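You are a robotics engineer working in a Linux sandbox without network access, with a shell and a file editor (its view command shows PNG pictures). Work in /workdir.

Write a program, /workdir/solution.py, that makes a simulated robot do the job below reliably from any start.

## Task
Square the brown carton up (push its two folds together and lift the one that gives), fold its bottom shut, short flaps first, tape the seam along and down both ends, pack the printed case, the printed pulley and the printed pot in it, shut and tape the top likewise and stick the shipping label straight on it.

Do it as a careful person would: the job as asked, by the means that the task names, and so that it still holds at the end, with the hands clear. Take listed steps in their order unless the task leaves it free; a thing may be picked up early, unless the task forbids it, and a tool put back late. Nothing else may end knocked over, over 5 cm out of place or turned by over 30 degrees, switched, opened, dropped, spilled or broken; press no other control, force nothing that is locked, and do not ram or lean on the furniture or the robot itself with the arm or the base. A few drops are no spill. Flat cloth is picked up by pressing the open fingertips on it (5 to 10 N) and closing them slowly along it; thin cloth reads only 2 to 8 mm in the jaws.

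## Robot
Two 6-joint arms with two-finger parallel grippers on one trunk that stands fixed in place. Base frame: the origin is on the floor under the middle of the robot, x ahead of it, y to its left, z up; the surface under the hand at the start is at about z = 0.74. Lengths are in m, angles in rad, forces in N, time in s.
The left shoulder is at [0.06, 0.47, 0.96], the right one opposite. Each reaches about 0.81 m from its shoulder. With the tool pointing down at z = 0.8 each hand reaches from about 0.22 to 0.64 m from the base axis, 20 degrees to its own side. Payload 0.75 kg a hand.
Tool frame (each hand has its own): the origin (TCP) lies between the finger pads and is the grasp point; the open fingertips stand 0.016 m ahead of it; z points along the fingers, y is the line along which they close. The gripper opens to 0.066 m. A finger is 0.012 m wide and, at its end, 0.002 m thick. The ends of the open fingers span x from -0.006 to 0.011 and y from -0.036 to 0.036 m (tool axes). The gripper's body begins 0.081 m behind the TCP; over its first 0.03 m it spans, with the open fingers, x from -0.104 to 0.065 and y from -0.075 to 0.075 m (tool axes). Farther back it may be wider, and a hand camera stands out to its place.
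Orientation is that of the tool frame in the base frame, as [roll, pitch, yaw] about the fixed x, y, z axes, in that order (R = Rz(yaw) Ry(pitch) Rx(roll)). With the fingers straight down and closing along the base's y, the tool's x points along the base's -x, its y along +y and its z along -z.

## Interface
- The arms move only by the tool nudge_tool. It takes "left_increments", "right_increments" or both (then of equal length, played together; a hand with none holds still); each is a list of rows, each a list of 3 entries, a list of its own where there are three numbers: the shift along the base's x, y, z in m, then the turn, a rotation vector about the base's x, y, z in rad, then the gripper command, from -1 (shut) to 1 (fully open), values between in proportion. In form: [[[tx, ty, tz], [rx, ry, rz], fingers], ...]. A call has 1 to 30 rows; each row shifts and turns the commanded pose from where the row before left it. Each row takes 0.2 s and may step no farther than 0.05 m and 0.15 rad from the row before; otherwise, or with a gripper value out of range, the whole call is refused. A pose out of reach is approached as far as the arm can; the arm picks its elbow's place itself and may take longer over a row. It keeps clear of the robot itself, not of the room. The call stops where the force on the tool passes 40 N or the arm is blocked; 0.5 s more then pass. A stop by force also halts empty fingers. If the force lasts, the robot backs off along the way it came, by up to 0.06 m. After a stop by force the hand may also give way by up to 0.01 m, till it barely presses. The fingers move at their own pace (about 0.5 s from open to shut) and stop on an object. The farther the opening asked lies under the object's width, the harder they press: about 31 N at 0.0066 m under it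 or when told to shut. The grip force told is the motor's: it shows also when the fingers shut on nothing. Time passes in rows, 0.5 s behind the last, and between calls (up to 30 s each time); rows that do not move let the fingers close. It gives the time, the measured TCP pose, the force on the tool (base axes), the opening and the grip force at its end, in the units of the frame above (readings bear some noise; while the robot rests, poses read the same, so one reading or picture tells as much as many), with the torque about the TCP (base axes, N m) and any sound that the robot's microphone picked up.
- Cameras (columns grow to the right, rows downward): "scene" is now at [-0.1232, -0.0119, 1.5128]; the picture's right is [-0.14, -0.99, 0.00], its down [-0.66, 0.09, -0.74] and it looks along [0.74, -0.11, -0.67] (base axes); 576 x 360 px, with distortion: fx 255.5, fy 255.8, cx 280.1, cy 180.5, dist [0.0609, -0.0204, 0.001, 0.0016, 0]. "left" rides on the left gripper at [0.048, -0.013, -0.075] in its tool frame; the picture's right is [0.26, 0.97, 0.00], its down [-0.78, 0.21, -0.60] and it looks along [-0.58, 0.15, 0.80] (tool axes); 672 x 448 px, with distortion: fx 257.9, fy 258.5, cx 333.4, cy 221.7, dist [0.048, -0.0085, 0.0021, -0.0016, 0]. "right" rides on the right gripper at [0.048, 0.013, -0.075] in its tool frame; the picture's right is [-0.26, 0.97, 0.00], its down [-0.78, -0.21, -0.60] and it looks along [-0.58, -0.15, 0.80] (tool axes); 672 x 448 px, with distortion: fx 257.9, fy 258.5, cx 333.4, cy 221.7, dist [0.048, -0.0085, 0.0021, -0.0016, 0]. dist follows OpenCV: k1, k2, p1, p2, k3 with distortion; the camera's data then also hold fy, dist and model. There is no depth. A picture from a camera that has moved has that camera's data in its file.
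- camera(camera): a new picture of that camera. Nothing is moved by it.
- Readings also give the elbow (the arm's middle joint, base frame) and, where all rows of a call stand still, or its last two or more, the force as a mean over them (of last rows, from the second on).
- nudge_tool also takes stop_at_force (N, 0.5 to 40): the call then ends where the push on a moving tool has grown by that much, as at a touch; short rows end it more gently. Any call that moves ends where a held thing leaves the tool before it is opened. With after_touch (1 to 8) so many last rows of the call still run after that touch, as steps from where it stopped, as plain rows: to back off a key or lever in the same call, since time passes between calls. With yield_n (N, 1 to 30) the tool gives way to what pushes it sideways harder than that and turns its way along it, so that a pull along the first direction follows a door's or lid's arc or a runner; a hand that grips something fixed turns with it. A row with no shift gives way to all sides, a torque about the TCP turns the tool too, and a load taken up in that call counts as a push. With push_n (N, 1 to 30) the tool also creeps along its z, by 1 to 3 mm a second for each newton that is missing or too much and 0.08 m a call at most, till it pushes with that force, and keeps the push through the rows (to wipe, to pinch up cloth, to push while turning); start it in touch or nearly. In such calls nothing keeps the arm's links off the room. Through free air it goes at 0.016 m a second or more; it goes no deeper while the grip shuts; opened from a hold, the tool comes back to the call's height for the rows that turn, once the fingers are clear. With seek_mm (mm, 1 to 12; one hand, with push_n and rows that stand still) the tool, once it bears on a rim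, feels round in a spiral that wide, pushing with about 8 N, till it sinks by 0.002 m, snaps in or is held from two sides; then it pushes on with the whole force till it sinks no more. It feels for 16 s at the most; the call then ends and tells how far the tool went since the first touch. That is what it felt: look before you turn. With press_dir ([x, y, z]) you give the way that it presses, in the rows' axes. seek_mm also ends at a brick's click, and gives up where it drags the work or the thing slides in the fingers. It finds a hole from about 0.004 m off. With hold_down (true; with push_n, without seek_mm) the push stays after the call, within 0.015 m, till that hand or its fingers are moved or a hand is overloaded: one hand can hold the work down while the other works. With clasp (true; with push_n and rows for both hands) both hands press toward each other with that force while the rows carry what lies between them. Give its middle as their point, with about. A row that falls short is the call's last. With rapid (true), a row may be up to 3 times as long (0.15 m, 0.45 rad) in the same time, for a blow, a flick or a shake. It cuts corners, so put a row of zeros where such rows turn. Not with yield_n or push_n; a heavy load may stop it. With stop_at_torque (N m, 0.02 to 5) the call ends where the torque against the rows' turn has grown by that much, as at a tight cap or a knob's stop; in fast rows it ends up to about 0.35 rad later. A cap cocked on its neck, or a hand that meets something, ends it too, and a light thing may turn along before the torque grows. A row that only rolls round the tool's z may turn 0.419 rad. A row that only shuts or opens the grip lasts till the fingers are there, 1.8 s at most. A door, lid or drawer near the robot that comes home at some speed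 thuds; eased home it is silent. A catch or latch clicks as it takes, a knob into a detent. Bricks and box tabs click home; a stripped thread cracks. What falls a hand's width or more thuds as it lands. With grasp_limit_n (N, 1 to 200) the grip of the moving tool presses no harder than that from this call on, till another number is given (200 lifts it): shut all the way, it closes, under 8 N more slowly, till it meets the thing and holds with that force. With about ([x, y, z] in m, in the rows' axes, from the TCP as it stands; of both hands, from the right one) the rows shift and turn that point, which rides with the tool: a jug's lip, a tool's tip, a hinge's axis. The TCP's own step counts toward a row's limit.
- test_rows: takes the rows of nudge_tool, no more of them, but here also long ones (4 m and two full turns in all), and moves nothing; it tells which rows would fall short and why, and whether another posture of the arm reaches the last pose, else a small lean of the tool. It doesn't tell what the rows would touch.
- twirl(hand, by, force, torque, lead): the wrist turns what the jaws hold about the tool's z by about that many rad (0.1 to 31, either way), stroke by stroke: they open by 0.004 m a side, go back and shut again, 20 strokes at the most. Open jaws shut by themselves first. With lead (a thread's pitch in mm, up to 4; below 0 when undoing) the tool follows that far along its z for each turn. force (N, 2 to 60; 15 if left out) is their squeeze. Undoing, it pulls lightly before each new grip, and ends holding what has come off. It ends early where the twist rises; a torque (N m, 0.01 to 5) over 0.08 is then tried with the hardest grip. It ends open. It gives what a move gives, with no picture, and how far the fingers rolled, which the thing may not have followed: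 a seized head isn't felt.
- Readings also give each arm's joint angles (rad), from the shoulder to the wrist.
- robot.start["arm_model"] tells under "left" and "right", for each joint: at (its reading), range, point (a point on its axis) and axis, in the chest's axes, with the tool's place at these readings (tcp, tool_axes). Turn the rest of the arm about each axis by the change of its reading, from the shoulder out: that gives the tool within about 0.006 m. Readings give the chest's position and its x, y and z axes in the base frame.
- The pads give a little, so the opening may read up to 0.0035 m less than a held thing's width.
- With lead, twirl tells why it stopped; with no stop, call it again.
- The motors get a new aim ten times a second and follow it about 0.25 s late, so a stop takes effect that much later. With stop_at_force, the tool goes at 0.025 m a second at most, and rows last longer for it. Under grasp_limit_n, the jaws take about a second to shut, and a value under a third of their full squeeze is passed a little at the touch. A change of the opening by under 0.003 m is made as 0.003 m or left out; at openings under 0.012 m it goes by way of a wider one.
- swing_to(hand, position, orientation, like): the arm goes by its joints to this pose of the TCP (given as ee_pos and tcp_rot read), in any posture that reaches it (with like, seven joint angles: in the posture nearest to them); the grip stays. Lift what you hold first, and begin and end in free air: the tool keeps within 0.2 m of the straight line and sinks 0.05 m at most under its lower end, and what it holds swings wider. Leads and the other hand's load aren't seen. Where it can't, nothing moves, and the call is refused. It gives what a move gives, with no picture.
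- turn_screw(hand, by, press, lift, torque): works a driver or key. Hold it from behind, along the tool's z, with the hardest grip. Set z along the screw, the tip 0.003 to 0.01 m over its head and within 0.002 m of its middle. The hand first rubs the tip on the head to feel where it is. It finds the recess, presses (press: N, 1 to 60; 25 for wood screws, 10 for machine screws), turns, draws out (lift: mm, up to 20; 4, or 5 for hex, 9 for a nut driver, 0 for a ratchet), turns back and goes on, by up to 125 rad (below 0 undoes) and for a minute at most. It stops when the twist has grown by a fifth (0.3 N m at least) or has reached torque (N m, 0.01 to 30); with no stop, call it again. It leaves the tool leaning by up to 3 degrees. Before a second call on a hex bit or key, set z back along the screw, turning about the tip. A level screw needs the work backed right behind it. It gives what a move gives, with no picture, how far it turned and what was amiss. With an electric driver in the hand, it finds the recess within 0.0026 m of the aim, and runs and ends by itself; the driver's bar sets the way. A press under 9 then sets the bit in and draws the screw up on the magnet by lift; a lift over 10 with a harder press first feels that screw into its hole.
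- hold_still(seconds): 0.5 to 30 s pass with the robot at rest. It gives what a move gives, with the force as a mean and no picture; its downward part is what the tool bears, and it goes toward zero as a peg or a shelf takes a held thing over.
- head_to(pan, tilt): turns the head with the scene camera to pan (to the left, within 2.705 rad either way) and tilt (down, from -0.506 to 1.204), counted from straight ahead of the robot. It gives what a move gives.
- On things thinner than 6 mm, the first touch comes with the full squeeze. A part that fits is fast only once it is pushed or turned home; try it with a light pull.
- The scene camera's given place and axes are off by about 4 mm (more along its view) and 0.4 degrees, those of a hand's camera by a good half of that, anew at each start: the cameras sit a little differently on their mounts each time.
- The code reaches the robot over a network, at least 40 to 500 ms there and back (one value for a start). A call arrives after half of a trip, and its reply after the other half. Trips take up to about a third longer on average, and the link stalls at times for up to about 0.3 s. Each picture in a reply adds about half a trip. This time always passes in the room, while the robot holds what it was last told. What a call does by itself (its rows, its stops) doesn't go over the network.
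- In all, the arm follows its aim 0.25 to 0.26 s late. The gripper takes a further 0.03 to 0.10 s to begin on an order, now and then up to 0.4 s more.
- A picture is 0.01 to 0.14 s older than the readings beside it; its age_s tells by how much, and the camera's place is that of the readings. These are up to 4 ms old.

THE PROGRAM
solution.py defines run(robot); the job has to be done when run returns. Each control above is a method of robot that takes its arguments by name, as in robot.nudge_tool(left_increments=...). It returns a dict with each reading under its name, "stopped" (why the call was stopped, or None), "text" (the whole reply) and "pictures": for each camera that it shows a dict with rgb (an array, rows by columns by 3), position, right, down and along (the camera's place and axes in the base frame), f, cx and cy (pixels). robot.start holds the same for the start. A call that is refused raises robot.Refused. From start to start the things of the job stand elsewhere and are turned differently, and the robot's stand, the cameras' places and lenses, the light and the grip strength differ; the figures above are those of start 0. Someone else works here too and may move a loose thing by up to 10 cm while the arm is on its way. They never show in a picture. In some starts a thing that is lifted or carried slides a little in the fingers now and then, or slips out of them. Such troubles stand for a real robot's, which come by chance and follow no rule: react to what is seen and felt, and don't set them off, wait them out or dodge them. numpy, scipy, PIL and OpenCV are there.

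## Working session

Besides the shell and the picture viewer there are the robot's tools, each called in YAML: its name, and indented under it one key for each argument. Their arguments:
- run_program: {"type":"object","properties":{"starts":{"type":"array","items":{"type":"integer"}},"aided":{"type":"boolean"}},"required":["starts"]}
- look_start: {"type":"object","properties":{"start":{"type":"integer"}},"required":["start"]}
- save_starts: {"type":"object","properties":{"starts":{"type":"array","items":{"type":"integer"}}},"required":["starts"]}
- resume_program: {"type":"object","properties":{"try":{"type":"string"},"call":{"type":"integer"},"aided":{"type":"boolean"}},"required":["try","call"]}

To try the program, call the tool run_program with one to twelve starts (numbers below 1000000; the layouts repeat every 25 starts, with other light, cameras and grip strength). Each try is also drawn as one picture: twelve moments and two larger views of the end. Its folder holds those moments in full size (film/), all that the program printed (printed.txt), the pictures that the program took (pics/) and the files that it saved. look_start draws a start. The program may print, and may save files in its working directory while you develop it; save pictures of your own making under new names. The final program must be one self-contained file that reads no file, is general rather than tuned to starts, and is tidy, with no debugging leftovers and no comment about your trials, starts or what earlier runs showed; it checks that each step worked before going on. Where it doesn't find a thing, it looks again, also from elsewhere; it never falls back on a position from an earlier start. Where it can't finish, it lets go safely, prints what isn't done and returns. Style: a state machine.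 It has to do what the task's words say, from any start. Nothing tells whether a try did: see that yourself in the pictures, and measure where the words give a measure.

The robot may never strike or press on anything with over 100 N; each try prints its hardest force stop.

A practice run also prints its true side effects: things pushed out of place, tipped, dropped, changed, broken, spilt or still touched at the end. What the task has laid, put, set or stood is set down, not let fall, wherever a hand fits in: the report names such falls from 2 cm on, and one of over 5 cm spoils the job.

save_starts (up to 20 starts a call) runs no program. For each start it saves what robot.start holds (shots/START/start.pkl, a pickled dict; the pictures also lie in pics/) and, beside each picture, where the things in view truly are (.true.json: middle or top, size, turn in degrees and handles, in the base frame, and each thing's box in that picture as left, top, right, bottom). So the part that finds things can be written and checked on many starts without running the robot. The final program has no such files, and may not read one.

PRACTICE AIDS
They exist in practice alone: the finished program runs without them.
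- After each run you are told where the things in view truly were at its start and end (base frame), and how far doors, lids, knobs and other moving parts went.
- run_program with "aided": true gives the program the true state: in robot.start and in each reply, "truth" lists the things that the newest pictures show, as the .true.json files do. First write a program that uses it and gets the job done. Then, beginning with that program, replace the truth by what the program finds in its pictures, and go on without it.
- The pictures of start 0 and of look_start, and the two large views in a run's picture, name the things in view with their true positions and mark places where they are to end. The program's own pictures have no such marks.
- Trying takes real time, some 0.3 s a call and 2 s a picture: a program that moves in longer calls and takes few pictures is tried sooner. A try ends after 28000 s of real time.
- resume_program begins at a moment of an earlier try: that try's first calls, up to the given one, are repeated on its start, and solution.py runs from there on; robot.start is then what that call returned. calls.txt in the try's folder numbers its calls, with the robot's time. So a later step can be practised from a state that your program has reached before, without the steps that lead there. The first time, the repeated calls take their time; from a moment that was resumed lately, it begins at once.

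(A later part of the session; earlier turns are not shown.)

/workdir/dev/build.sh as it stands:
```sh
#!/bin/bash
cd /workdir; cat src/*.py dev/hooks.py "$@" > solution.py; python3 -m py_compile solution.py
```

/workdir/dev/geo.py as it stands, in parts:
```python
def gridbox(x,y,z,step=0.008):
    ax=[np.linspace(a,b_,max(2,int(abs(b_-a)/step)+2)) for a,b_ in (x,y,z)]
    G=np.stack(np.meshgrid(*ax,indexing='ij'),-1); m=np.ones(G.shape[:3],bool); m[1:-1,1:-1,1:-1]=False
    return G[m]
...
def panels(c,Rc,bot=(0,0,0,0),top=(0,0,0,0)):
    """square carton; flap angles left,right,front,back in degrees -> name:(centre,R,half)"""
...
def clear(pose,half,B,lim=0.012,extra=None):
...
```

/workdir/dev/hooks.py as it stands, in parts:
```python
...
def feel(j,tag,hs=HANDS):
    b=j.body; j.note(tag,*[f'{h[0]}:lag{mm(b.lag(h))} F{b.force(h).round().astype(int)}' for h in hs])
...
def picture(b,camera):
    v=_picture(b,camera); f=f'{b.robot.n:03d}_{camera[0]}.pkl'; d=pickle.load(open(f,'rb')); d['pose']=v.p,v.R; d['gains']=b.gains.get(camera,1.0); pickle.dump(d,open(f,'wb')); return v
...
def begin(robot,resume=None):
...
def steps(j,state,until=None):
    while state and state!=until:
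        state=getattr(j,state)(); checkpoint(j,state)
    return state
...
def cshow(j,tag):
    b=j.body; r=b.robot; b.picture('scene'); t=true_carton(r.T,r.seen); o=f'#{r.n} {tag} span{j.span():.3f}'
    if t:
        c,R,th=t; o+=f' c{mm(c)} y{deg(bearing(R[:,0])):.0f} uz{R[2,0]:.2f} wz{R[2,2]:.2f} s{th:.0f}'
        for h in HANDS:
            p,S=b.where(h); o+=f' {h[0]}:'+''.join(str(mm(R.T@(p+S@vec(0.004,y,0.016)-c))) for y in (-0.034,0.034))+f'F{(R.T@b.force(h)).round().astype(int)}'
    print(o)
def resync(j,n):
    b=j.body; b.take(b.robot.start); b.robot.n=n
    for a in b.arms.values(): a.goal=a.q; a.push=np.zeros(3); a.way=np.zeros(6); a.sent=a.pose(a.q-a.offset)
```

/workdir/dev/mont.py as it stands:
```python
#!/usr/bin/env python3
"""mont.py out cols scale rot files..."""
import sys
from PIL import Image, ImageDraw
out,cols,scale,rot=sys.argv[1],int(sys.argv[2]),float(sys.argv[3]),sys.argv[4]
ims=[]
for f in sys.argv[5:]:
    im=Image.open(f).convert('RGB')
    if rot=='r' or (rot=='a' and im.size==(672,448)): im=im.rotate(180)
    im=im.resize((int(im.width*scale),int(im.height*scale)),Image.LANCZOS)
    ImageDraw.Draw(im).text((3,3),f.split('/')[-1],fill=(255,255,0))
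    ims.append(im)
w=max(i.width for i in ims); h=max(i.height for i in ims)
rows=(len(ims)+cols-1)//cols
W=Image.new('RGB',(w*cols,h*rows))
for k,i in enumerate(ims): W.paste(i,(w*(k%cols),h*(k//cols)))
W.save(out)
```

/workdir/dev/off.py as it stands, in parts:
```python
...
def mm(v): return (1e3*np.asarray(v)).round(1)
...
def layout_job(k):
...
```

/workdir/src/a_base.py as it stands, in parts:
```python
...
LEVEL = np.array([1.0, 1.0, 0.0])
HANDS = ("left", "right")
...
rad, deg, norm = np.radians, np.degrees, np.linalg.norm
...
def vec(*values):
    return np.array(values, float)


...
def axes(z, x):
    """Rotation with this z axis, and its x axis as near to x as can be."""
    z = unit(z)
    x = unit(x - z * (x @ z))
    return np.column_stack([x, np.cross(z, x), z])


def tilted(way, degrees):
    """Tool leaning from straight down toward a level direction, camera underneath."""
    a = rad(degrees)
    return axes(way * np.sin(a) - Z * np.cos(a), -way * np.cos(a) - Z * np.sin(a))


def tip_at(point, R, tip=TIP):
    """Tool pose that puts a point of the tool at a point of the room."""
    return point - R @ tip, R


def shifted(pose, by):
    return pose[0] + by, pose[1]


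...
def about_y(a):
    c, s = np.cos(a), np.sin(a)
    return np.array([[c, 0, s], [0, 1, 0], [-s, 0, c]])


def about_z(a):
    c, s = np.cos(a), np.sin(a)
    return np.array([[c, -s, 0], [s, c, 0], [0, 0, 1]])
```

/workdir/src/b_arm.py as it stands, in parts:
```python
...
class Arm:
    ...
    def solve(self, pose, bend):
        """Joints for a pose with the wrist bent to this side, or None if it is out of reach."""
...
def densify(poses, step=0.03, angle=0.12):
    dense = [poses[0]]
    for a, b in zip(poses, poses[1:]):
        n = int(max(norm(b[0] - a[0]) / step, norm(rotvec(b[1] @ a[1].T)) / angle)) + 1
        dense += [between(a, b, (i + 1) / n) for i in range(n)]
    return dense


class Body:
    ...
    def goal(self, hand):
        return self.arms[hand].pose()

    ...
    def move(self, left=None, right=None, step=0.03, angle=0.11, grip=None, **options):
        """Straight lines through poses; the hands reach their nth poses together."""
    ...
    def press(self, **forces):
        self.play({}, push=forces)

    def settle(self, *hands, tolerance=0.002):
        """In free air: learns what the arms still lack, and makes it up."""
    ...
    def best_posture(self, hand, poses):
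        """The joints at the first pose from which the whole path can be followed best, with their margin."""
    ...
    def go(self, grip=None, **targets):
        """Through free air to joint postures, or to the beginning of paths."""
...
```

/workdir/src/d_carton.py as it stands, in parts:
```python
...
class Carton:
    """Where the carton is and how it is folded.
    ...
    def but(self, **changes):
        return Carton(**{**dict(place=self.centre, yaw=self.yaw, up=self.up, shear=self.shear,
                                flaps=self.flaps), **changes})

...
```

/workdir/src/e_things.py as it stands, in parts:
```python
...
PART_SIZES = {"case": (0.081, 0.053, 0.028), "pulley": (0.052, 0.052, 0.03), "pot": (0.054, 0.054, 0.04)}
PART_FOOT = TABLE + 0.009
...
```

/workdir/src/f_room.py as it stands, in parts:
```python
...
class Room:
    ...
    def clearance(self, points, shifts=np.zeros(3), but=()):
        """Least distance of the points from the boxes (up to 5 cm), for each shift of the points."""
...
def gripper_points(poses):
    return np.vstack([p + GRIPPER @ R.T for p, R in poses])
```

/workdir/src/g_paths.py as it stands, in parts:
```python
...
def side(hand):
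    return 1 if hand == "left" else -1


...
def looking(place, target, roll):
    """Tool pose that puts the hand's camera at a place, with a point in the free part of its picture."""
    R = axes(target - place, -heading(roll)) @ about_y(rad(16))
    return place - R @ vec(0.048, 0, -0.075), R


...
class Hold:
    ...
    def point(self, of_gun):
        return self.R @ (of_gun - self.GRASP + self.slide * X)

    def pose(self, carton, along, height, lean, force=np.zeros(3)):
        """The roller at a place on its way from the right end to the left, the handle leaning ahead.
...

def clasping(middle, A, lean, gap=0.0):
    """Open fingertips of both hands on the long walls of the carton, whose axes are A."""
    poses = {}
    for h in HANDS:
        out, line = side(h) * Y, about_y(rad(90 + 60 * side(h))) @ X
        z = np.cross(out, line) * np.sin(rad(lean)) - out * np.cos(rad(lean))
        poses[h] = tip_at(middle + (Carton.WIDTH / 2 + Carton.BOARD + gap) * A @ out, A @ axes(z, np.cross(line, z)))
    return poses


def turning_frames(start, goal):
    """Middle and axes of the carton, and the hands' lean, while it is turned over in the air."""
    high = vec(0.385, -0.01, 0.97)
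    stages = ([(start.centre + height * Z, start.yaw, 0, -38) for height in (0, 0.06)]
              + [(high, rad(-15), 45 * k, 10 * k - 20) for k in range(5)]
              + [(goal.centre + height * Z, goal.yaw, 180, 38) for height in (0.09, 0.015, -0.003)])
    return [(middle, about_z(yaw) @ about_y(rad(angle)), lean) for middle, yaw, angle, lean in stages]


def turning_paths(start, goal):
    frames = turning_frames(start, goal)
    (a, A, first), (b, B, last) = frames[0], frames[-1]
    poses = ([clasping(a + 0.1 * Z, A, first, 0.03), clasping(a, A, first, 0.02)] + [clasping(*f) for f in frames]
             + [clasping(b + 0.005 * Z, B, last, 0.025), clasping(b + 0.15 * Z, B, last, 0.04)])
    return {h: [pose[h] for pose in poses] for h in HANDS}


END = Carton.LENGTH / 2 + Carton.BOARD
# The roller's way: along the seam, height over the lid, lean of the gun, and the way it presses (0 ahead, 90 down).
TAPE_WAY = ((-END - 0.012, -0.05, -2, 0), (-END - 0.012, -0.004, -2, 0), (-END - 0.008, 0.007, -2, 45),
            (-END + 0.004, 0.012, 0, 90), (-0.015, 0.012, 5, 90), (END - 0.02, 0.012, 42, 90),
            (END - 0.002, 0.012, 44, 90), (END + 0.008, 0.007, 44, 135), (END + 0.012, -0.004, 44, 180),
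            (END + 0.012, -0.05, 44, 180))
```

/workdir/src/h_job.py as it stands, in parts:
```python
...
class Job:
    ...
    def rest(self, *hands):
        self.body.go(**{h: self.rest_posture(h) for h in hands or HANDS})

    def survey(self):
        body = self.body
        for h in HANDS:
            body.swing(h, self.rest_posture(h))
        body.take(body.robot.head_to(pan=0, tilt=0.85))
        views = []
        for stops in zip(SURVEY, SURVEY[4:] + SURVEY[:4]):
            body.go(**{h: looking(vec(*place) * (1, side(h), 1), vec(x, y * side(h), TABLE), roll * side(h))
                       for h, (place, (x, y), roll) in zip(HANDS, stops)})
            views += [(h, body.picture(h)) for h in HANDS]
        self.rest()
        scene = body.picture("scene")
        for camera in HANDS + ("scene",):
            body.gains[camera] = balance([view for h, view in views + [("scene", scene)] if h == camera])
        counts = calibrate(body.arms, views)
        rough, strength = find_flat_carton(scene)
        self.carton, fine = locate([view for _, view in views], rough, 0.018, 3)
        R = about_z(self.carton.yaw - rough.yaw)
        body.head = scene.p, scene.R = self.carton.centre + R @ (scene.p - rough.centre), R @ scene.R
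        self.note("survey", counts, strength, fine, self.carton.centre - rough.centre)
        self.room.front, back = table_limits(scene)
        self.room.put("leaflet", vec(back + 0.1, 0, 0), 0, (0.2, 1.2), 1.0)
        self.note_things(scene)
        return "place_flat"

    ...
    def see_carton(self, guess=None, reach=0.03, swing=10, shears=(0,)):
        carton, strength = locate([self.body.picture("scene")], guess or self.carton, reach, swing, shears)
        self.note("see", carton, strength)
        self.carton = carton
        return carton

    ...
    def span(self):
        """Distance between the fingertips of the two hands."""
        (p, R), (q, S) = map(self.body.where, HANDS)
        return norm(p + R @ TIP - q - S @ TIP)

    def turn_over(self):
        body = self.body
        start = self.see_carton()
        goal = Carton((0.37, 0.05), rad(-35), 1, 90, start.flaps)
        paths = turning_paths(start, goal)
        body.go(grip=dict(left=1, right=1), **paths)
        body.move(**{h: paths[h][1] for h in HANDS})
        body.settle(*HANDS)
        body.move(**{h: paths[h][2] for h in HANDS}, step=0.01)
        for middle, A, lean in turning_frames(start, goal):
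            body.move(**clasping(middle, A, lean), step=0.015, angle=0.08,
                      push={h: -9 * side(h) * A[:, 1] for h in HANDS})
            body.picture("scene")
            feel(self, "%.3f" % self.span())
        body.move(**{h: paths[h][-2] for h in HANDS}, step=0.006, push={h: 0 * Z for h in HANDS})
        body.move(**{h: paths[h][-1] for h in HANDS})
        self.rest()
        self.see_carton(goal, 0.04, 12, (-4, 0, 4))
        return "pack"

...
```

```bash
cd /workdir; cat > /tmp/x.py <<'E'
def run(robot):
    j,st=begin(robot,('078_start20',173)); self=j; body=j.body; resync(j,187)
    def clasp(*a): return {h:(p+R@vec(0.008,0,0),R@about_z(np.pi)) for h,(p,R) in clasping(*a).items()}
    body.move(**{h:shifted(body.goal(h),0.05*side(h)*Y+0.05*Z) for h in HANDS})
    j.rest(); start=j.see_carton(Carton((0.36,-0.04),rad(5),-1,88,j.carton.flaps))
    m,A,lean=turning_frames(start, start)[0]; m=m-0.0*Z
    body.go(**{h:[clasp(m+0.1*Z,A,-20,0.04)[h]]+[clasp(m,A,l,0.0)[h] for l in (-5,-40)] for h in HANDS})
    body.move(**clasp(m, A, -5,0.025)); body.settle(*HANDS)
    for g,lean,F in ((1,-5,8),(1,-18,8),(1,-28,8),(1,-40,8)):
        body.move(**clasp(m, A, lean,0.015),grip=dict(left=g,right=g))
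        body.move(**clasp(m, A, lean),step=0.006)
        body.press(**{h: -F * side(h) * A[:, 1] for h in HANDS}); cshow(j,(g,lean,F))
        body.move(**clasp(m+0.025*Z, A, lean), step=0.03); cshow(j,'up')
        body.move(**clasp(m-0.012*Z, A, lean), step=0.01); cshow(j,'down')
        body.move(**clasp(m, A, lean,0.015),push={h:0*Z for h in HANDS})
E
dev/build.sh /tmp/x.py
cat > dev/tail.sh <<'E'
#!/bin/bash
d=$(ls -d /workdir/runs/* | tail -1); tail -${1:-40} $d/printed.txt
E
chmod +x dev/tail.sh
```

```text
(no output)
```

resume_program:
  try: "runs/079_start20"
  call: 187
  aided: true

```text
start 20: the program ran to its end; ended at 385 s after 47 calls; force stops 0; side effects: none; picture: runs/085_start20/film.png
truly, at the start (base frame, m): brown carton middle [0.434, -0.011, 0.742], turned -108.0 degrees; printed case middle [0.376, 0.247, 0.763], turned -36.0 degrees; brown carton inside top [0.392, 0.003, 0.818], turned -108.0 degrees; printed pulley middle [0.439, 0.317, 0.764], turned -42.0 degrees; printed pot middle [0.502, 0.388, 0.769], turned -42.0 degrees; shipping label middle [0.613, -0.273, 0.815], turned -68.0 degrees; red tape gun middle [0.444, -0.451, 0.769], turned 0.0 degrees; parts board middle [0.439, 0.317, 0.744], turned -42.0 degrees; brown carton left bottom flap middle [0.364, 0.049, 0.748], turned to 0.0 degrees (shut 90.0, open 0.0); brown carton front bottom flap middle [0.35, 0.016, 0.742], turned to 0.0 degrees (shut 90.0, open 0.0); brown carton left wall middle [0.445, 0.022, 0.748], turned to 2.0 degrees (shut 90.0, open 0.0); brown carton left top flap middle [0.526, -0.004, 0.748], turned to 0.0 degrees (shut 90.0, open 0.0); brown carton front top flap middle [0.519, -0.038, 0.742], turned to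 0.0 degrees (shut 90.0, open 0.0); brown carton back bottom flap middle [0.304, -0.126, 0.751], turned to 0.0 degrees (shut 90.0, open 0.0)
truly, at the end (base frame, m): brown carton middle [0.378, -0.113, 0.866], turned 4.0 degrees; printed case middle [0.376, 0.247, 0.763], turned -36.0 degrees; brown carton inside top [0.372, -0.036, 0.911], turned 4.0 degrees; printed pot middle [0.502, 0.388, 0.769], turned -42.0 degrees; shipping label middle [0.613, -0.273, 0.815], turned -68.0 degrees; brown carton back wall middle [0.371, 0.041, 0.866], turned to 92.1 degrees (shut 90.0, open 0.0); brown carton front bottom flap middle [0.375, -0.075, 0.917], turned to 90.4 degrees (shut 90.0, open 0.0); brown carton back bottom flap middle [0.374, 0.003, 0.917], turned to 90.2 degrees (shut 90.0, open 0.0); brown carton front top flap middle [0.378, -0.112, 0.778], turned to 0.9 degrees (shut 90.0, open 0.0); brown carton back top flap middle [0.371, 0.041, 0.778], turned to 0.0 degrees (shut 90.0, open 0.0); brown carton left bottom flap middle [0.301, -0.043, 0.91], turned to 94.1 degrees (shut 90.0, open 0.0); brown carton left wall middle [0.263, -0.045, 0.866], turned to 87.9 degrees (shut 90.0, open 0.0); brown carton right wall middle [0.486, -0.027, 0.866], turned to 87.9 degrees (shut 90.0, open 0.0); brown carton left top flap middle [0.263, -0.045, 0.782], turned to -0.0 degrees (shut 90.0, open 0.0); brown carton right top flap middle [0.486, -0.028, 0.782], turned to -0.0 degrees (shut 90.0, open 0.0); parts board middle [0.439, 0.317, 0.744], turned -42.0 degrees
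truly, parts that move: brown carton left bottom flap turns from 90 (shut) to 0 (open) degrees: 0 at the start, 0 to 94.4 on the way, 94.1 at the end; brown carton front bottom flap turns from 90 (shut) to 0 (open) degrees: 0 at the start, 0 to 90.4 on the way, 90.4 at the end; brown carton left wall turns from 90 (shut) to 0 (open) degrees: 2 at the start, 2 to 87.9 on the way, 87.9 at the end; brown carton left top flap turns from 90 (shut) to 0 (open) degrees: 0 at the start, 0 to 0 on the way, -0 at the end; brown carton front top flap turns from 90 (shut) to 0 (open) degrees: 0 at the start, 0 to 1.4 on the way, 0.9 at the end; brown carton back bottom flap turns from 90 (shut) to 0 (open) degrees: 0 at the start, 0 to 90.4 on the way, 90.2 at the end; brown carton back wall turns from 90 (shut) to 0 (open) degrees: 92.2 at the start, 92.1 to 92.2 on the way, 92.1 at the end; brown carton right wall turns from 90 (shut) to 0 (open) degrees: 87.8 at the start, 87.8 to 87.9 on the way, 87.9 at the end
#192 see C[366 -42]y5s88 0.465 
#202 (1, -5, 8) span0.159 c[367 -37 868] y6 uz-0.00 wz-0.02 s88 l:[-22  19  75][ 37 -15  75]F[-4 -5 18] r:[ 31  15 -85][-28 -19 -83]F[ -9  -5 -16]
#204 up span0.159 c[365 -37 892] y6 uz0.00 wz-0.02 s88 l:[-22  20  75][ 37 -13  74]F[8 9 4] r:[ 32  16 -84][-27 -18 -83]F[ 5  7 -9]
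#206 down span0.159 c[368 -38 867] y7 uz-0.00 wz0.00 s88 l:[-22  19  75][ 37 -15  74]F[ -3 -14  23] r:[ 31  15 -85][-29 -19 -83]F[-11 -11 -19]
#211 (1, -18, 8) span0.163 c[376 -36 868] y6 uz-0.00 wz-0.02 s88 l:[-29  20  77][ 30 -14  76]F[-4 -5 25] r:[ 24  15 -87][-35 -19 -85]F[-10  -4 -20]
#213 up span0.161 c[374 -36 891] y6 uz-0.01 wz-0.03 s88 l:[-29  19  77][ 30 -14  76]F[9 8 8] r:[ 25  16 -85][-34 -18 -84]F[  6   6 -10]
#215 down span0.162 c[376 -37 867] y7 uz0.00 wz0.00 s88 l:[-29  18  76][ 30 -15  76]F[ -6 -17  34] r:[ 25  14 -87][-34 -20 -84]F[-15 -15 -29]
#220 (1, -28, 8) span0.164 c[375 -37 869] y5 uz-0.00 wz-0.04 s88 l:[-34  23  78][ 26 -10  78]F[-7 -6 25] r:[ 31  18 -86][-28 -16 -85]F[ -7  -2 -22]
#222 up span0.164 c[375 -38 869] y5 uz0.00 wz-0.03 s88 l:[-34  -2  78][ 25 -35  77]F[-1  8 22] r:[ 30  -9 -87][-28 -44 -85]F[  0   6 -17]
#224 down span0.163 c[375 -38 869] y5 uz-0.00 wz-0.03 s88 l:[-34  30  78][25 -3 77]F[-3 -5 20] r:[ 33  25 -86][-26  -9 -85]F[ -3  -3 -21]
#229 (1, -40, 8) span0.166 c[375 -36 869] y5 uz-0.00 wz-0.03 s88 l:[-33  25  79][26 -8 78]F[-6 -5 29] r:[ 29  19 -88][-30 -15 -86]F[ -7  -2 -23]
#231 up span0.165 c[375 -37 869] y5 uz-0.00 wz-0.04 s88 l:[-35   2  79][ 25 -31  78]F[ 0  7 24] r:[ 31  -6 -87][-27 -41 -86]F[ -2   6 -19]
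#233 down span0.166 c[375 -37 869] y5 uz-0.00 wz-0.04 s88 l:[-32  33  79][27  0 78]F[ 2 -5 15] r:[ 31  29 -88][-28  -5 -87]F[  2  -4 -20]
```

```bash
cd /workdir; cat > /tmp/t10.py <<'E'
exec(open('/workdir/dev/off.py').read())
j=layout_job(20); arms=j.body.arms
def frames(a,b,d):
    mid=vec(0.385,-0.01,0.97); my=rad(-15)
    F=[(a.centre,a.yaw,0),(a.centre+0.06*Z,a.yaw,0)]+[(mid,my,k*45) for k in range(5)]+[(b.centre+0.08*Z,b.yaw,180),(b.centre,b.yaw,180)]
    return [(p,about_z(y)@about_y(d*rad(t))) for p,y,t in F]
def path(hand,F,psi,b0,b1):
    out=side(hand)*Y; line=about_y(rad(psi))@X; m=np.cross(out,line); P=[]
    off=0.036-0.034*abs(line[2])
    for (p,A),b in zip(F,rad(np.array([b0,b0,b0*0.5,b0*0.25,0,b1*0.25,b1*0.5,b1,b1]))):
        z=-out*np.cos(b)+m*np.sin(b); P.append(tip_at(p+A@(out*0.0785-off*Z),A@np.column_stack([np.cross(line,z),line,z])))
    return P
S1=[Carton(p,rad(y),-1) for p,y in (((0.38,-0.06),-32),((0.36,-0.02),-28),((0.42,-0.06),-25))]
S2=[Carton(p,rad(y),1).but(flaps=((90,90),(0,0))) for p,y in (((0.37,0.05),-30),((0.41,0.05),-20),((0.35,0),-30))]
def score(hand,P):
    m=j.body.best_posture(hand,P)
    g=gripper_points(densify(P,0.06,0.3)); return min(m[0],0.3,j.room.clearance(g,but=[k for k in j.room.boxes if k!='trunk'])*10),gripper_points(P[:1])[8+4:,2].min(),gripper_points(P[-1:])[8+4:,2].min(),0 if m[1] is None else np.sign(m[1][4])
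for d in (1,-1):
  for hand in HANDS:
    print(d,hand)
    for psi in range(0,360,15):
      res=[]
      for b0 in (-14,14):
        for b1 in (-14,14):
            s=np.array([score(hand,path(hand,frames(a,b,d),psi,b0,b1)) for a,b in zip(S1,S2)])
            if s[:,1:3].min()>0.752: res.append((s[:,0].min(),psi,b0,b1,np.round(s[:,0],2),mm(s[0,1:3]),s[0,3]))
      if res:
        r=max(res,key=lambda r:r[0])
        if r[0]>0: print('   ',*r[1:])
E
OMP_NUM_THREADS=1 python3 /tmp/t10.py
```

```text
1 left
    0 14 -14 [0.11 0.29 0.12] [790.9 754.5] 1.0
    150 -14 14 [0.2  0.14 0.2 ] [769.6 766.6] -1.0
    165 -14 14 [0.16 0.3  0.16] [759.6 777. ] -1.0
    180 -14 14 [0.1  0.27 0.1 ] [754.5 790.9] -1.0
    195 -14 14 [0.06 0.26 0.06] [759.6 777. ] -1.0
    210 -14 14 [0.01 0.22 0.01] [769.6 766.6] -1.0
1 right
    15 -14 14 [0.22 0.24 0.16] [759.6 777. ] -1.0
    30 -14 14 [0.23 0.17 0.22] [769.6 766.6] -1.0
    45 -14 14 [0.15 0.08 0.19] [783.7 757.2] -1.0
-1 left
    0 14 -14 [0.11 0.29 0.12] [790.9 754.5] -1.0
    150 -14 14 [0.04 0.02 0.06] [769.6 766.6] 1.0
    165 -14 14 [0.16 0.3  0.16] [759.6 777. ] 1.0
    180 -14 14 [0.1  0.27 0.1 ] [754.5 790.9] 1.0
    195 -14 14 [0.06 0.26 0.06] [759.6 777. ] 1.0
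    210 -14 14 [0.01 0.22 0.01] [769.6 766.6] 1.0
-1 right
    15 -14 14 [0.07 0.25 0.1 ] [759.6 777. ] 1.0
    30 -14 14 [0.18 0.17 0.21] [769.6 766.6] 1.0
    45 -14 14 [0.15 0.08 0.19] [783.7 757.2] 1.0
```

```bash
cd /workdir; python3 - <<'E'
s=open('src/g_paths.py').read()
a=s.index('def clasping('); b=s.index('END = Carton.LENGTH')
s=s[:a]+'''def clasping(middle, A, lean, gap=0.0):
    """Open fingertips of both hands on the long walls of the carton, whose axes are A.

    The tips hold only while they stand nearly square on the card.
    """
    poses = {}
    for h, roll in zip(HANDS, (163, 25)):
        out, line = side(h) * Y, about_y(rad(roll)) @ X
        z = np.cross(out, line) * np.sin(rad(lean)) - out * np.cos(rad(lean))
        poses[h] = tip_at(middle + A @ ((Carton.WIDTH / 2 + Carton.BOARD + gap) * out - 0.02 * Z),
                          A @ axes(z, np.cross(line, z)))
    return poses


def turning_frames(start, goal):
    """Middle and axes of the carton, and the hands' lean, while it is turned over in the air."""
    high = vec(0.385, -0.01, 0.98)
    stages = ([(start.centre + height * Z, start.yaw, 0, -12) for height in (0, 0.06)]
              + [(high, rad(-15), 45 * k, 4 * k - 8) for k in range(5)]
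              + [(goal.centre + height * Z, goal.yaw, 180, 12) for height in (0.08, 0.015, -0.002)])
    return [(middle, about_z(yaw) @ about_y(-rad(angle)), lean) for middle, yaw, angle, lean in stages]


def turning_paths(start, goal):
    frames = turning_frames(start, goal)
    (a, A, first), (b, B, last) = frames[0], frames[-1]
    poses = ([clasping(a + 0.1 * Z, A, first - 20, 0.025), clasping(a, A, first, 0.015)]
             + [clasping(*frame) for frame in frames]
             + [clasping(b + 0.005 * Z, B, last, 0.015), clasping(b + 0.13 * Z, B, last + 25, 0.03)])
    return {h: [pose[h] for pose in poses] for h in HANDS}


'''+s[b:]
open('src/g_paths.py','w').write(s)
s=open('src/h_job.py').read()
s=s.replace('''Carton((0.37, 0.05), rad(-35), 1, 90, start.flaps)''','''Carton((0.36, 0.03), rad(-25), 1, 90, start.flaps)''').replace('''            body.picture("scene")
            feel(self, "%.3f" % self.span())
''','''            cshow(self, lean)
''')
open('src/h_job.py','w').write(s)
E
cat > /tmp/x.py <<'E'
def run(robot):
    j,st=begin(robot,('078_start20',173)); self=j; body=j.body; resync(j,187)
    body.move(**{h:shifted(body.goal(h),0.05*side(h)*Y+0.05*Z) for h in HANDS})
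    j.rest(); j.carton=Carton((0.36,-0.04),rad(5),-1,88,j.carton.flaps)
    steps(j,'turn_over','pack')
E
dev/build.sh /tmp/x.py
```

```text
(no output)
```

resume_program:
  try: "runs/079_start20"
  call: 187
  aided: true

```text
start 20: the program ran to its end; ended at 384 s after 35 calls; force stops 0; side effects: none; picture: runs/086_start20/film.png
truly, at the start (base frame, m): brown carton middle [0.434, -0.011, 0.742], turned -108.0 degrees; printed case middle [0.376, 0.247, 0.763], turned -36.0 degrees; brown carton inside top [0.392, 0.003, 0.818], turned -108.0 degrees; printed pulley middle [0.439, 0.317, 0.764], turned -42.0 degrees; printed pot middle [0.502, 0.388, 0.769], turned -42.0 degrees; shipping label middle [0.613, -0.273, 0.815], turned -68.0 degrees; red tape gun middle [0.444, -0.451, 0.769], turned 0.0 degrees; parts board middle [0.439, 0.317, 0.744], turned -42.0 degrees; brown carton left bottom flap middle [0.364, 0.049, 0.748], turned to 0.0 degrees (shut 90.0, open 0.0); brown carton front bottom flap middle [0.35, 0.016, 0.742], turned to 0.0 degrees (shut 90.0, open 0.0); brown carton left wall middle [0.445, 0.022, 0.748], turned to 2.0 degrees (shut 90.0, open 0.0); brown carton left top flap middle [0.526, -0.004, 0.748], turned to 0.0 degrees (shut 90.0, open 0.0); brown carton front top flap middle [0.519, -0.038, 0.742], turned to 0.0 degrees (shut 90.0, open 0.0); brown carton back bottom flap middle [0.304, -0.126, 0.751], turned to 0.0 degrees (shut 90.0, open 0.0)
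truly, at the end (base frame, m): brown carton middle [0.325, -0.038, 0.792], turned 156.0 degrees; printed case middle [0.377, 0.25, 0.763], turned -33.0 degrees; brown carton inside top [0.356, 0.032, 0.748], turned 156.0 degrees; printed pulley middle [0.439, 0.318, 0.764], turned -42.0 degrees; printed pot middle [0.502, 0.388, 0.769], turned -42.0 degrees; shipping label middle [0.613, -0.273, 0.815], turned -68.0 degrees; red tape gun middle [0.444, -0.442, 0.769], turned 11.0 degrees
truly, parts that move: brown carton left bottom flap turns from 90 (shut) to 0 (open) degrees: 0 at the start, 0 to 94.4 on the way, 91.5 at the end; brown carton front bottom flap turns from 90 (shut) to 0 (open) degrees: 0 at the start, 0 to 90.4 on the way, 90.4 at the end; brown carton left wall turns from 90 (shut) to 0 (open) degrees: 2 at the start, 2 to 87.8 on the way, 87.8 at the end; brown carton left top flap turns from 90 (shut) to 0 (open) degrees: 0 at the start, 0 to 0 on the way, -0 at the end; brown carton front top flap turns from 90 (shut) to 0 (open) degrees: 0 at the start, 0 to 1.4 on the way, 0.9 at the end; brown carton back bottom flap turns from 90 (shut) to 0 (open) degrees: 0 at the start, 0 to 90.4 on the way, 90.2 at the end; brown carton back wall turns from 90 (shut) to 0 (open) degrees: 92.2 at the start, 92.2 to 92.2 on the way, 92.2 at the end; brown carton right wall turns from 90 (shut) to 0 (open) degrees: 87.8 at the start, 87.8 to 87.8 on the way, 87.8 at the end
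#192 see C[366 -42]y5s88 0.465 
#200 -12 span0.160 c[363 -38 867] y6 uz-0.00 wz-0.00 s88 l:[40 11 76][-25  31  76]F[-5 -6 24] r:[-30   4 -84][ 32  33 -85]F[ -5 -10 -19]
#202 -12 span0.160 c[357 -40 919] y5 uz-0.00 wz0.04 s88 l:[41 11 75][-24  31  75]F[ 4  9 10] r:[-29   4 -84][ 33  33 -85]F[  8   6 -15]
#204 -8 span0.159 c[376  -7 976] y-14 uz0.01 wz0.04 s88 l:[42 10 76][-23  29  76]F[-10  -2  15] r:[-28   5 -82][ 34  33 -83]F[ 8  7 -7]
#206 -4 span0.158 c[379  -7 978] y-14 uz0.71 wz0.01 s88 l:[38 15 75][-27  35  76]F[-6 -9 13] r:[-31   9 -82][ 30  37 -82]F[  2  -5 -12]
#208 0 span0.158 c[381  -7 981] y135 uz1.00 wz-0.01 s88 l:[32 18 76][-33  37  76]F[ 2 -5 11] r:[-37   9 -82][ 24  39 -82]F[  4  -9 -16]
#210 4 span0.159 c[384  -9 983] y165 uz0.70 wz-0.03 s88 l:[27 14 77][-38  34  76]F[-8  3  9] r:[-40   7 -82][ 21  37 -82]F[-7 -8 -8]
#212 8 span0.159 c[383  -8 985] y166 uz-0.01 wz-0.04 s88 l:[26  8 78][-39  27  77]F[-11  -3  10] r:[-40   2 -82][ 20  33 -82]F[-8 -8 -5]
#214 12 span0.161 c[359  33 880] y156 uz-0.01 wz-0.05 s88 l:[25 10 81][-40  29  79]F[ 9  5 13] r:[-41   3 -82][ 19  33 -81]F[  0   3 -15]
#216 12 span0.161 c[361  34 815] y156 uz-0.01 wz-0.06 s88 l:[25  9 80][-40  28  80]F[ 9  6 16] r:[-41   3 -82][ 20  33 -81]F[  3   5 -24]
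#218 12 span0.161 c[361  34 798] y156 uz-0.01 wz-0.06 s88 l:[25 10 81][-40  29  80]F[ 9  7 16] r:[-41   3 -81][ 20  33 -81]F[  2   6 -22]
#222 see C[361  30]y-26s88 0.522 
== #222 t=383 pack
```

```bash
cd /workdir; cat > /tmp/x.py <<'E'
def run(robot):
    j,st=begin(robot,('086_start20',222)); body=j.body
    p=vec(0.439,0.318,0.764)
    body.go(left=looking(p+vec(-0.10,0.10,0.06),p,rad(-45)),grip=dict(left=1)); body.picture('left')
    body.go(left=looking(p+vec(-0.07,0.07,0.15),p,rad(-45))); body.picture('left')
    body.picture('scene')
    print(body.robot.T['printed pulley'],body.robot.T['printed case'],body.robot.T['printed pot'],body.robot.T['shipping label'])
E
dev/build.sh /tmp/x.py
```

```text
(no output)
```

resume_program:
  try: "runs/086_start20"
  call: 222
  aided: true

```text
start 20: the program ran to its end; ended at 398 s after 6 calls; force stops 0; side effects: none; picture: runs/087_start20/film.png
truly, at the start (base frame, m): brown carton middle [0.434, -0.011, 0.742], turned -108.0 degrees; printed case middle [0.376, 0.247, 0.763], turned -36.0 degrees; brown carton inside top [0.392, 0.003, 0.818], turned -108.0 degrees; printed pulley middle [0.439, 0.317, 0.764], turned -42.0 degrees; printed pot middle [0.502, 0.388, 0.769], turned -42.0 degrees; shipping label middle [0.613, -0.273, 0.815], turned -68.0 degrees; red tape gun middle [0.444, -0.451, 0.769], turned 0.0 degrees; parts board middle [0.439, 0.317, 0.744], turned -42.0 degrees; brown carton left bottom flap middle [0.364, 0.049, 0.748], turned to 0.0 degrees (shut 90.0, open 0.0); brown carton front bottom flap middle [0.35, 0.016, 0.742], turned to 0.0 degrees (shut 90.0, open 0.0); brown carton left wall middle [0.445, 0.022, 0.748], turned to 2.0 degrees (shut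 90.0, open 0.0); brown carton left top flap middle [0.526, -0.004, 0.748], turned to 0.0 degrees (shut 90.0, open 0.0); brown carton front top flap middle [0.519, -0.038, 0.742], turned to 0.0 degrees (shut 90.0, open 0.0); brown carton back bottom flap middle [0.304, -0.126, 0.751], turned to 0.0 degrees (shut 90.0, open 0.0)
truly, at the end (base frame, m): brown carton middle [0.325, -0.038, 0.792], turned 156.0 degrees; printed case middle [0.377, 0.25, 0.763], turned -33.0 degrees; brown carton inside top [0.356, 0.032, 0.748], turned 156.0 degrees; printed pulley middle [0.439, 0.318, 0.764], turned -42.0 degrees; printed pot middle [0.502, 0.388, 0.769], turned -42.0 degrees; shipping label middle [0.613, -0.273, 0.815], turned -68.0 degrees; parts board middle [0.439, 0.318, 0.744], turned -42.0 degrees; brown carton back top flap middle [0.382, 0.103, 0.881], turned to 0.9 degrees (shut 90.0, open 0.0); brown carton back wall middle [0.383, 0.104, 0.792], turned to 92.2 degrees (shut 90.0, open 0.0); brown carton back bottom flap middle [0.367, 0.069, 0.742], turned to 90.2 degrees (shut 90.0, open 0.0); brown carton right top flap middle [0.252, 0.078, 0.877], turned to -0.0 degrees (shut 90.0, open 0.0); brown carton right wall middle [0.252, 0.079, 0.792], turned to 87.8 degrees (shut 90.0, open 0.0); brown carton left top flap middle [0.456, -0.013, 0.877], turned to -0.0 degrees (shut 90.0, open 0.0); brown carton left bottom flap middle [0.42, 0.001, 0.747], turned to 91.5 degrees (shut 90.0, open 0.0); brown carton left wall middle [0.456, -0.013, 0.792], turned to 87.8 degrees (shut 90.0, open 0.0); brown carton front bottom flap middle [0.34, -0.004, 0.742], turned to 90.4 degrees (shut 90.0, open 0.0)
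truly, parts that move: brown carton left bottom flap turns from 90 (shut) to 0 (open) degrees: 0 at the start, 0 to 94.4 on the way, 91.5 at the end; brown carton front bottom flap turns from 90 (shut) to 0 (open) degrees: 0 at the start, 0 to 90.4 on the way, 90.4 at the end; brown carton left wall turns from 90 (shut) to 0 (open) degrees: 2 at the start, 2 to 87.8 on the way, 87.8 at the end; brown carton left top flap turns from 90 (shut) to 0 (open) degrees: 0 at the start, 0 to 0 on the way, -0 at the end; brown carton front top flap turns from 90 (shut) to 0 (open) degrees: 0 at the start, 0 to 1.4 on the way, 0.9 at the end; brown carton back bottom flap turns from 90 (shut) to 0 (open) degrees: 0 at the start, 0 to 90.4 on the way, 90.2 at the end; brown carton right bottom flap turns from 90 (shut) to 0 (open) degrees: 92.1 at the start, 90.4 to 92.1 on the way, 90.4 at the end; brown carton back wall turns from 90 (shut) to 0 (open) degrees: 92.2 at the start, 92.2 to 92.2 on the way, 92.2 at the end
{'name': 'printed pulley', 'centre': [0.439, 0.318, 0.764], 'size': [0.052, 0.052, 0.03], 'yaw': -42.0, 'tilt': 0, 'foot_top_z': [0.749, 0.779]} {'name': 'printed case', 'centre': [0.377, 0.25, 0.763], 'size': [0.081, 0.053, 0.028], 'yaw': -33.0, 'tilt': 0, 'foot_top_z': [0.749, 0.777]} {'name': 'printed pot', 'centre': [0.502, 0.388, 0.769], 'size': [0.054, 0.053, 0.04], 'yaw': -42.0, 'tilt': 0, 'foot_top_z': [0.749, 0.789]} {'name': 'shipping label', 'centre': [0.613, -0.273, 0.815], 'size': [0.076, 0.114, 0.0], 'yaw': -68.0, 'tilt': 0, 'foot_top_z': [0.814, 0.816]}
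```

```bash
cd /workdir; ls runs/087_start20/*.png; python3 dev/mont.py /tmp/m.png 2 1.2 a runs/087_start20/2*_l.png
```

```text
runs/087_start20/225_l.png
runs/087_start20/227_l.png
runs/087_start20/228_s.png
runs/087_start20/film.png
```

View /tmp/m.png

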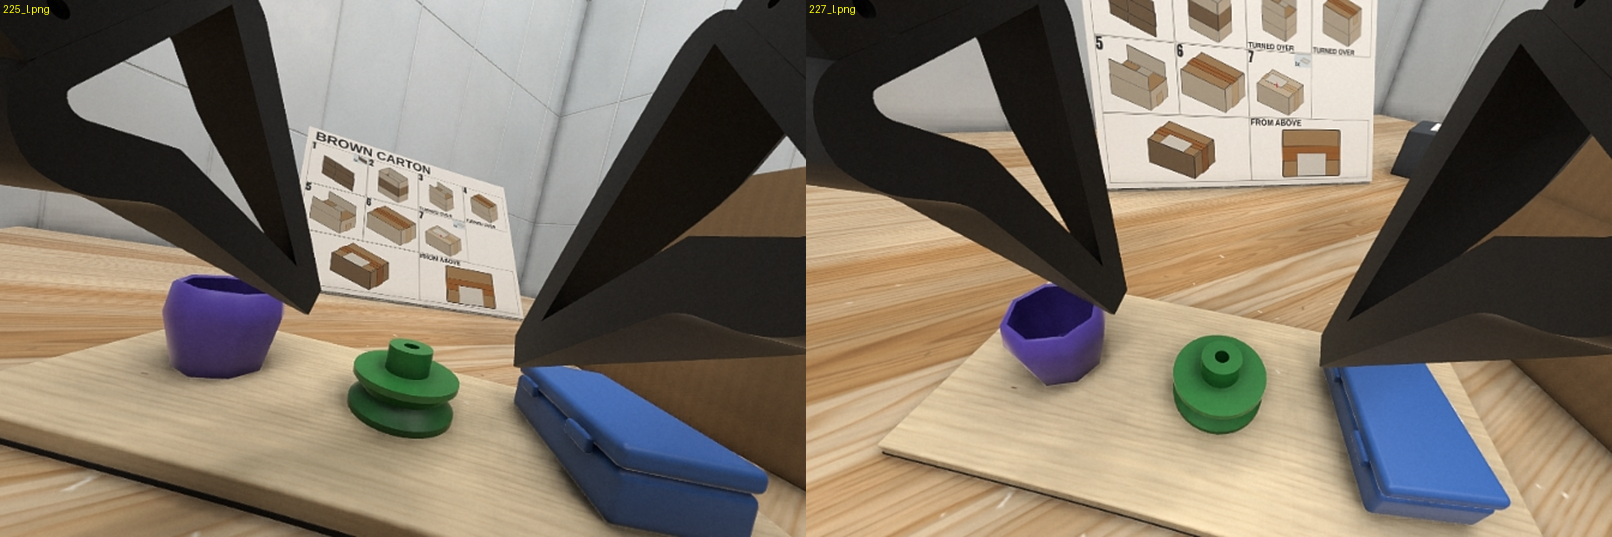

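```bash
cd /workdir; python3 - <<'E'
s=open('src/g_paths.py').read()
s=s.replace('''END = Carton.LENGTH''','''def holding(name, foot, way, lean=25):
    """The left hand on a part whose foot is at a point."""
    return tip_at(foot + (PART_SIZES[name][2] - 0.012) * Z, tilted(way, lean), vec(0.004, 0, 0.006))


def picking_path(name, place, way, lean):
    foot = place * LEVEL + PART_FOOT * Z
    return [holding(name, foot + height * Z - back * way, way, lean)
            for height, back in ((0.19, 0.03), (0.09, 0.02), (0.04, 0.005), (0, 0))]


# Places along and across the carton, near its middle, where the short flaps do not sweep.
SLOTS = {"case": (0, 0.03), "pulley": (-0.028, -0.035), "pot": (0.028, -0.035)}


def packing_path(carton, name, sign):
    """The gripper is too broad to go in upright: it leans, and sets the part down by the wall it points at."""
    along, across = SLOTS[name] * vec(1, sign)
    return [holding(name, carton.foot + f * (along * carton.u + across * carton.n) + height * Z,
                    np.sign(across) * carton.n) for f, height in ((0.2, 0.205), (0.6, 0.17), (1, 0.12), (1, 0.016))]


END = Carton.LENGTH''')
open('src/g_paths.py','w').write(s)
E
cat > /tmp/t12.py <<'E'
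exec(open('/workdir/dev/off.py').read()); A=vec
exec(open('/workdir/dev/geo.py').read().split('class Fake')[0])
c=Carton((0.36,0.03),rad(-25),1,90,((90,90),(0,0))); B=panels(c.centre,c.R,(90,)*4); B={k:v for k,v in B.items() if 'BF' not in k and k not in('table','plat')}
j=layout_job(20)
for name in SLOTS:
  for sign in (1,-1):
    P=packing_path(c,name,sign); print(name,sign,j.body.best_posture('left',P))
    if sign==1:
      for p in densify(P,0.025):
        h0=holding(name,0*Z,np.sign(SLOTS[name][1])*c.n); sz=PART_SIZES[name]
        part=(gridbox((-sz[1]/2,sz[1]/2),(-sz[0]/2,sz[0]/2),(0,sz[2]))@np.array([c.u,c.n,Z])-h0[0])@h0[1]
        print('   ',mm(p[0][2]),clear(p,0.03,B,0.012,{'part':part}))
E
OMP_NUM_THREADS=1 python3 /tmp/t12.py
```

```text
case 1 (-1.0, None)
    968.1 
    950.6 
    933.1 
    916.5 
    899.8 part|FTF:8
    883.1 part|FTF:4
    862.3 cam|KTF:9 part|FW:4 part|FTF:4
    841.5 cam|KTF:9 part|FW:4 part|FTF:4
    820.7 cam|KTF:9 part|FW:4
    799.9 cam|KTF:9 part|FW:4
    779.1 cam|KW:9 block|FTF:1 wrist|KTF:7 part|FW:4
case -1 (np.float64(0.41915568353700894), array([-0.84,  0.52,  1.19, -0.42,  1.28,  1.26]))
pulley 1 (np.float64(0.4879998626401134), array([-0.84,  0.5 ,  1.22, -0.42,  1.27,  1.26]))
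    970.1 
    952.6 
    935.1 
    918.5 
    901.8 
    885.1 
    864.3 
    843.5 rail|LTF:7
    822.7 rail|LTF:7
    801.9 rail|LTF:7
    781.1 rail|LW:8 rail|LTF:7 block|KTF:1
pulley -1 (-1.0, None)
pot 1 (np.float64(0.3531163907630408), array([-0.84,  0.54,  1.12, -0.41,  1.32,  1.24]))
    980.1 
    962.6 
    945.1 
    928.5 
    911.8 
    895.1 
    874.3 
    853.5 rail|RTF:7
    832.7 rail|RTF:7
    811.9 rail|RTF:7
    791.1 rail|RTF:7 block|KTF:5
pot -1 (-1.0, None)
```

```bash
cd /workdir; cat > /tmp/t13.py <<'E'
exec(open('/workdir/dev/off.py').read()); A=vec
j=layout_job(20); a=j.body.arms['left']; print(a.limits.T,a.crook,a.upper,a.fore,a.hand)
for pl,y in (((0.36,0.03),-25),((0.36,0.07),-25),((0.36,0.03),-45)):
  c=Carton(pl,rad(y),1,90,((90,90),(0,0)))
  for p in packing_path(c,'case',1): print(pl,y,a.solve(p,1),norm(p[0]-p[1][:,2]*a.hand-a.shoulder))
E
OMP_NUM_THREADS=1 python3 /tmp/t13.py
```

```text
[[-3.05 -1.82  0.03 -3.05 -1.83 -3.05]
 [ 3.05  1.22  3.11  3.05  2.2   3.05]] 0.1958067237036329 0.30589151671793713 0.30006509293818234 0.199710840967635
(0.36, 0.03) -25 None 0.6061374402720224
(0.36, 0.03) -25 [-1.07  0.88  0.67  0.36  1.85 -2.15] 0.5891938601183764
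(0.36, 0.03) -25 [-1.05  0.85  0.88  0.35  1.67 -2.2 ] 0.5712139518604676
(0.36, 0.03) -25 [-1.05  0.99  0.97  0.35  1.45 -2.28] 0.5616429420018956
(0.36, 0.07) -25 [-1.05  0.71  0.86  0.36  1.82 -2.14] 0.5728849137395253
(0.36, 0.07) -25 [-1.04  0.69  1.02  0.36  1.69 -2.17] 0.5557103455646404
(0.36, 0.07) -25 [-1.02  0.7   1.16  0.36  1.53 -2.21] 0.537419777866415
(0.36, 0.07) -25 [-1.02  0.86  1.23  0.37  1.32 -2.29] 0.5272356523818158
(0.36, 0.03) -45 [-1.11  0.78  0.74  0.42  1.76 -1.84] 0.5836552434130334
(0.36, 0.03) -45 [-1.09  0.76  0.89  0.42  1.63 -1.88] 0.5696947704051599
(0.36, 0.03) -45 [-1.07  0.78  1.02  0.42  1.48 -1.92] 0.5548332951325422
(0.36, 0.03) -45 [-1.07  0.93  1.1   0.44  1.27 -2.02] 0.5449746791256698
```

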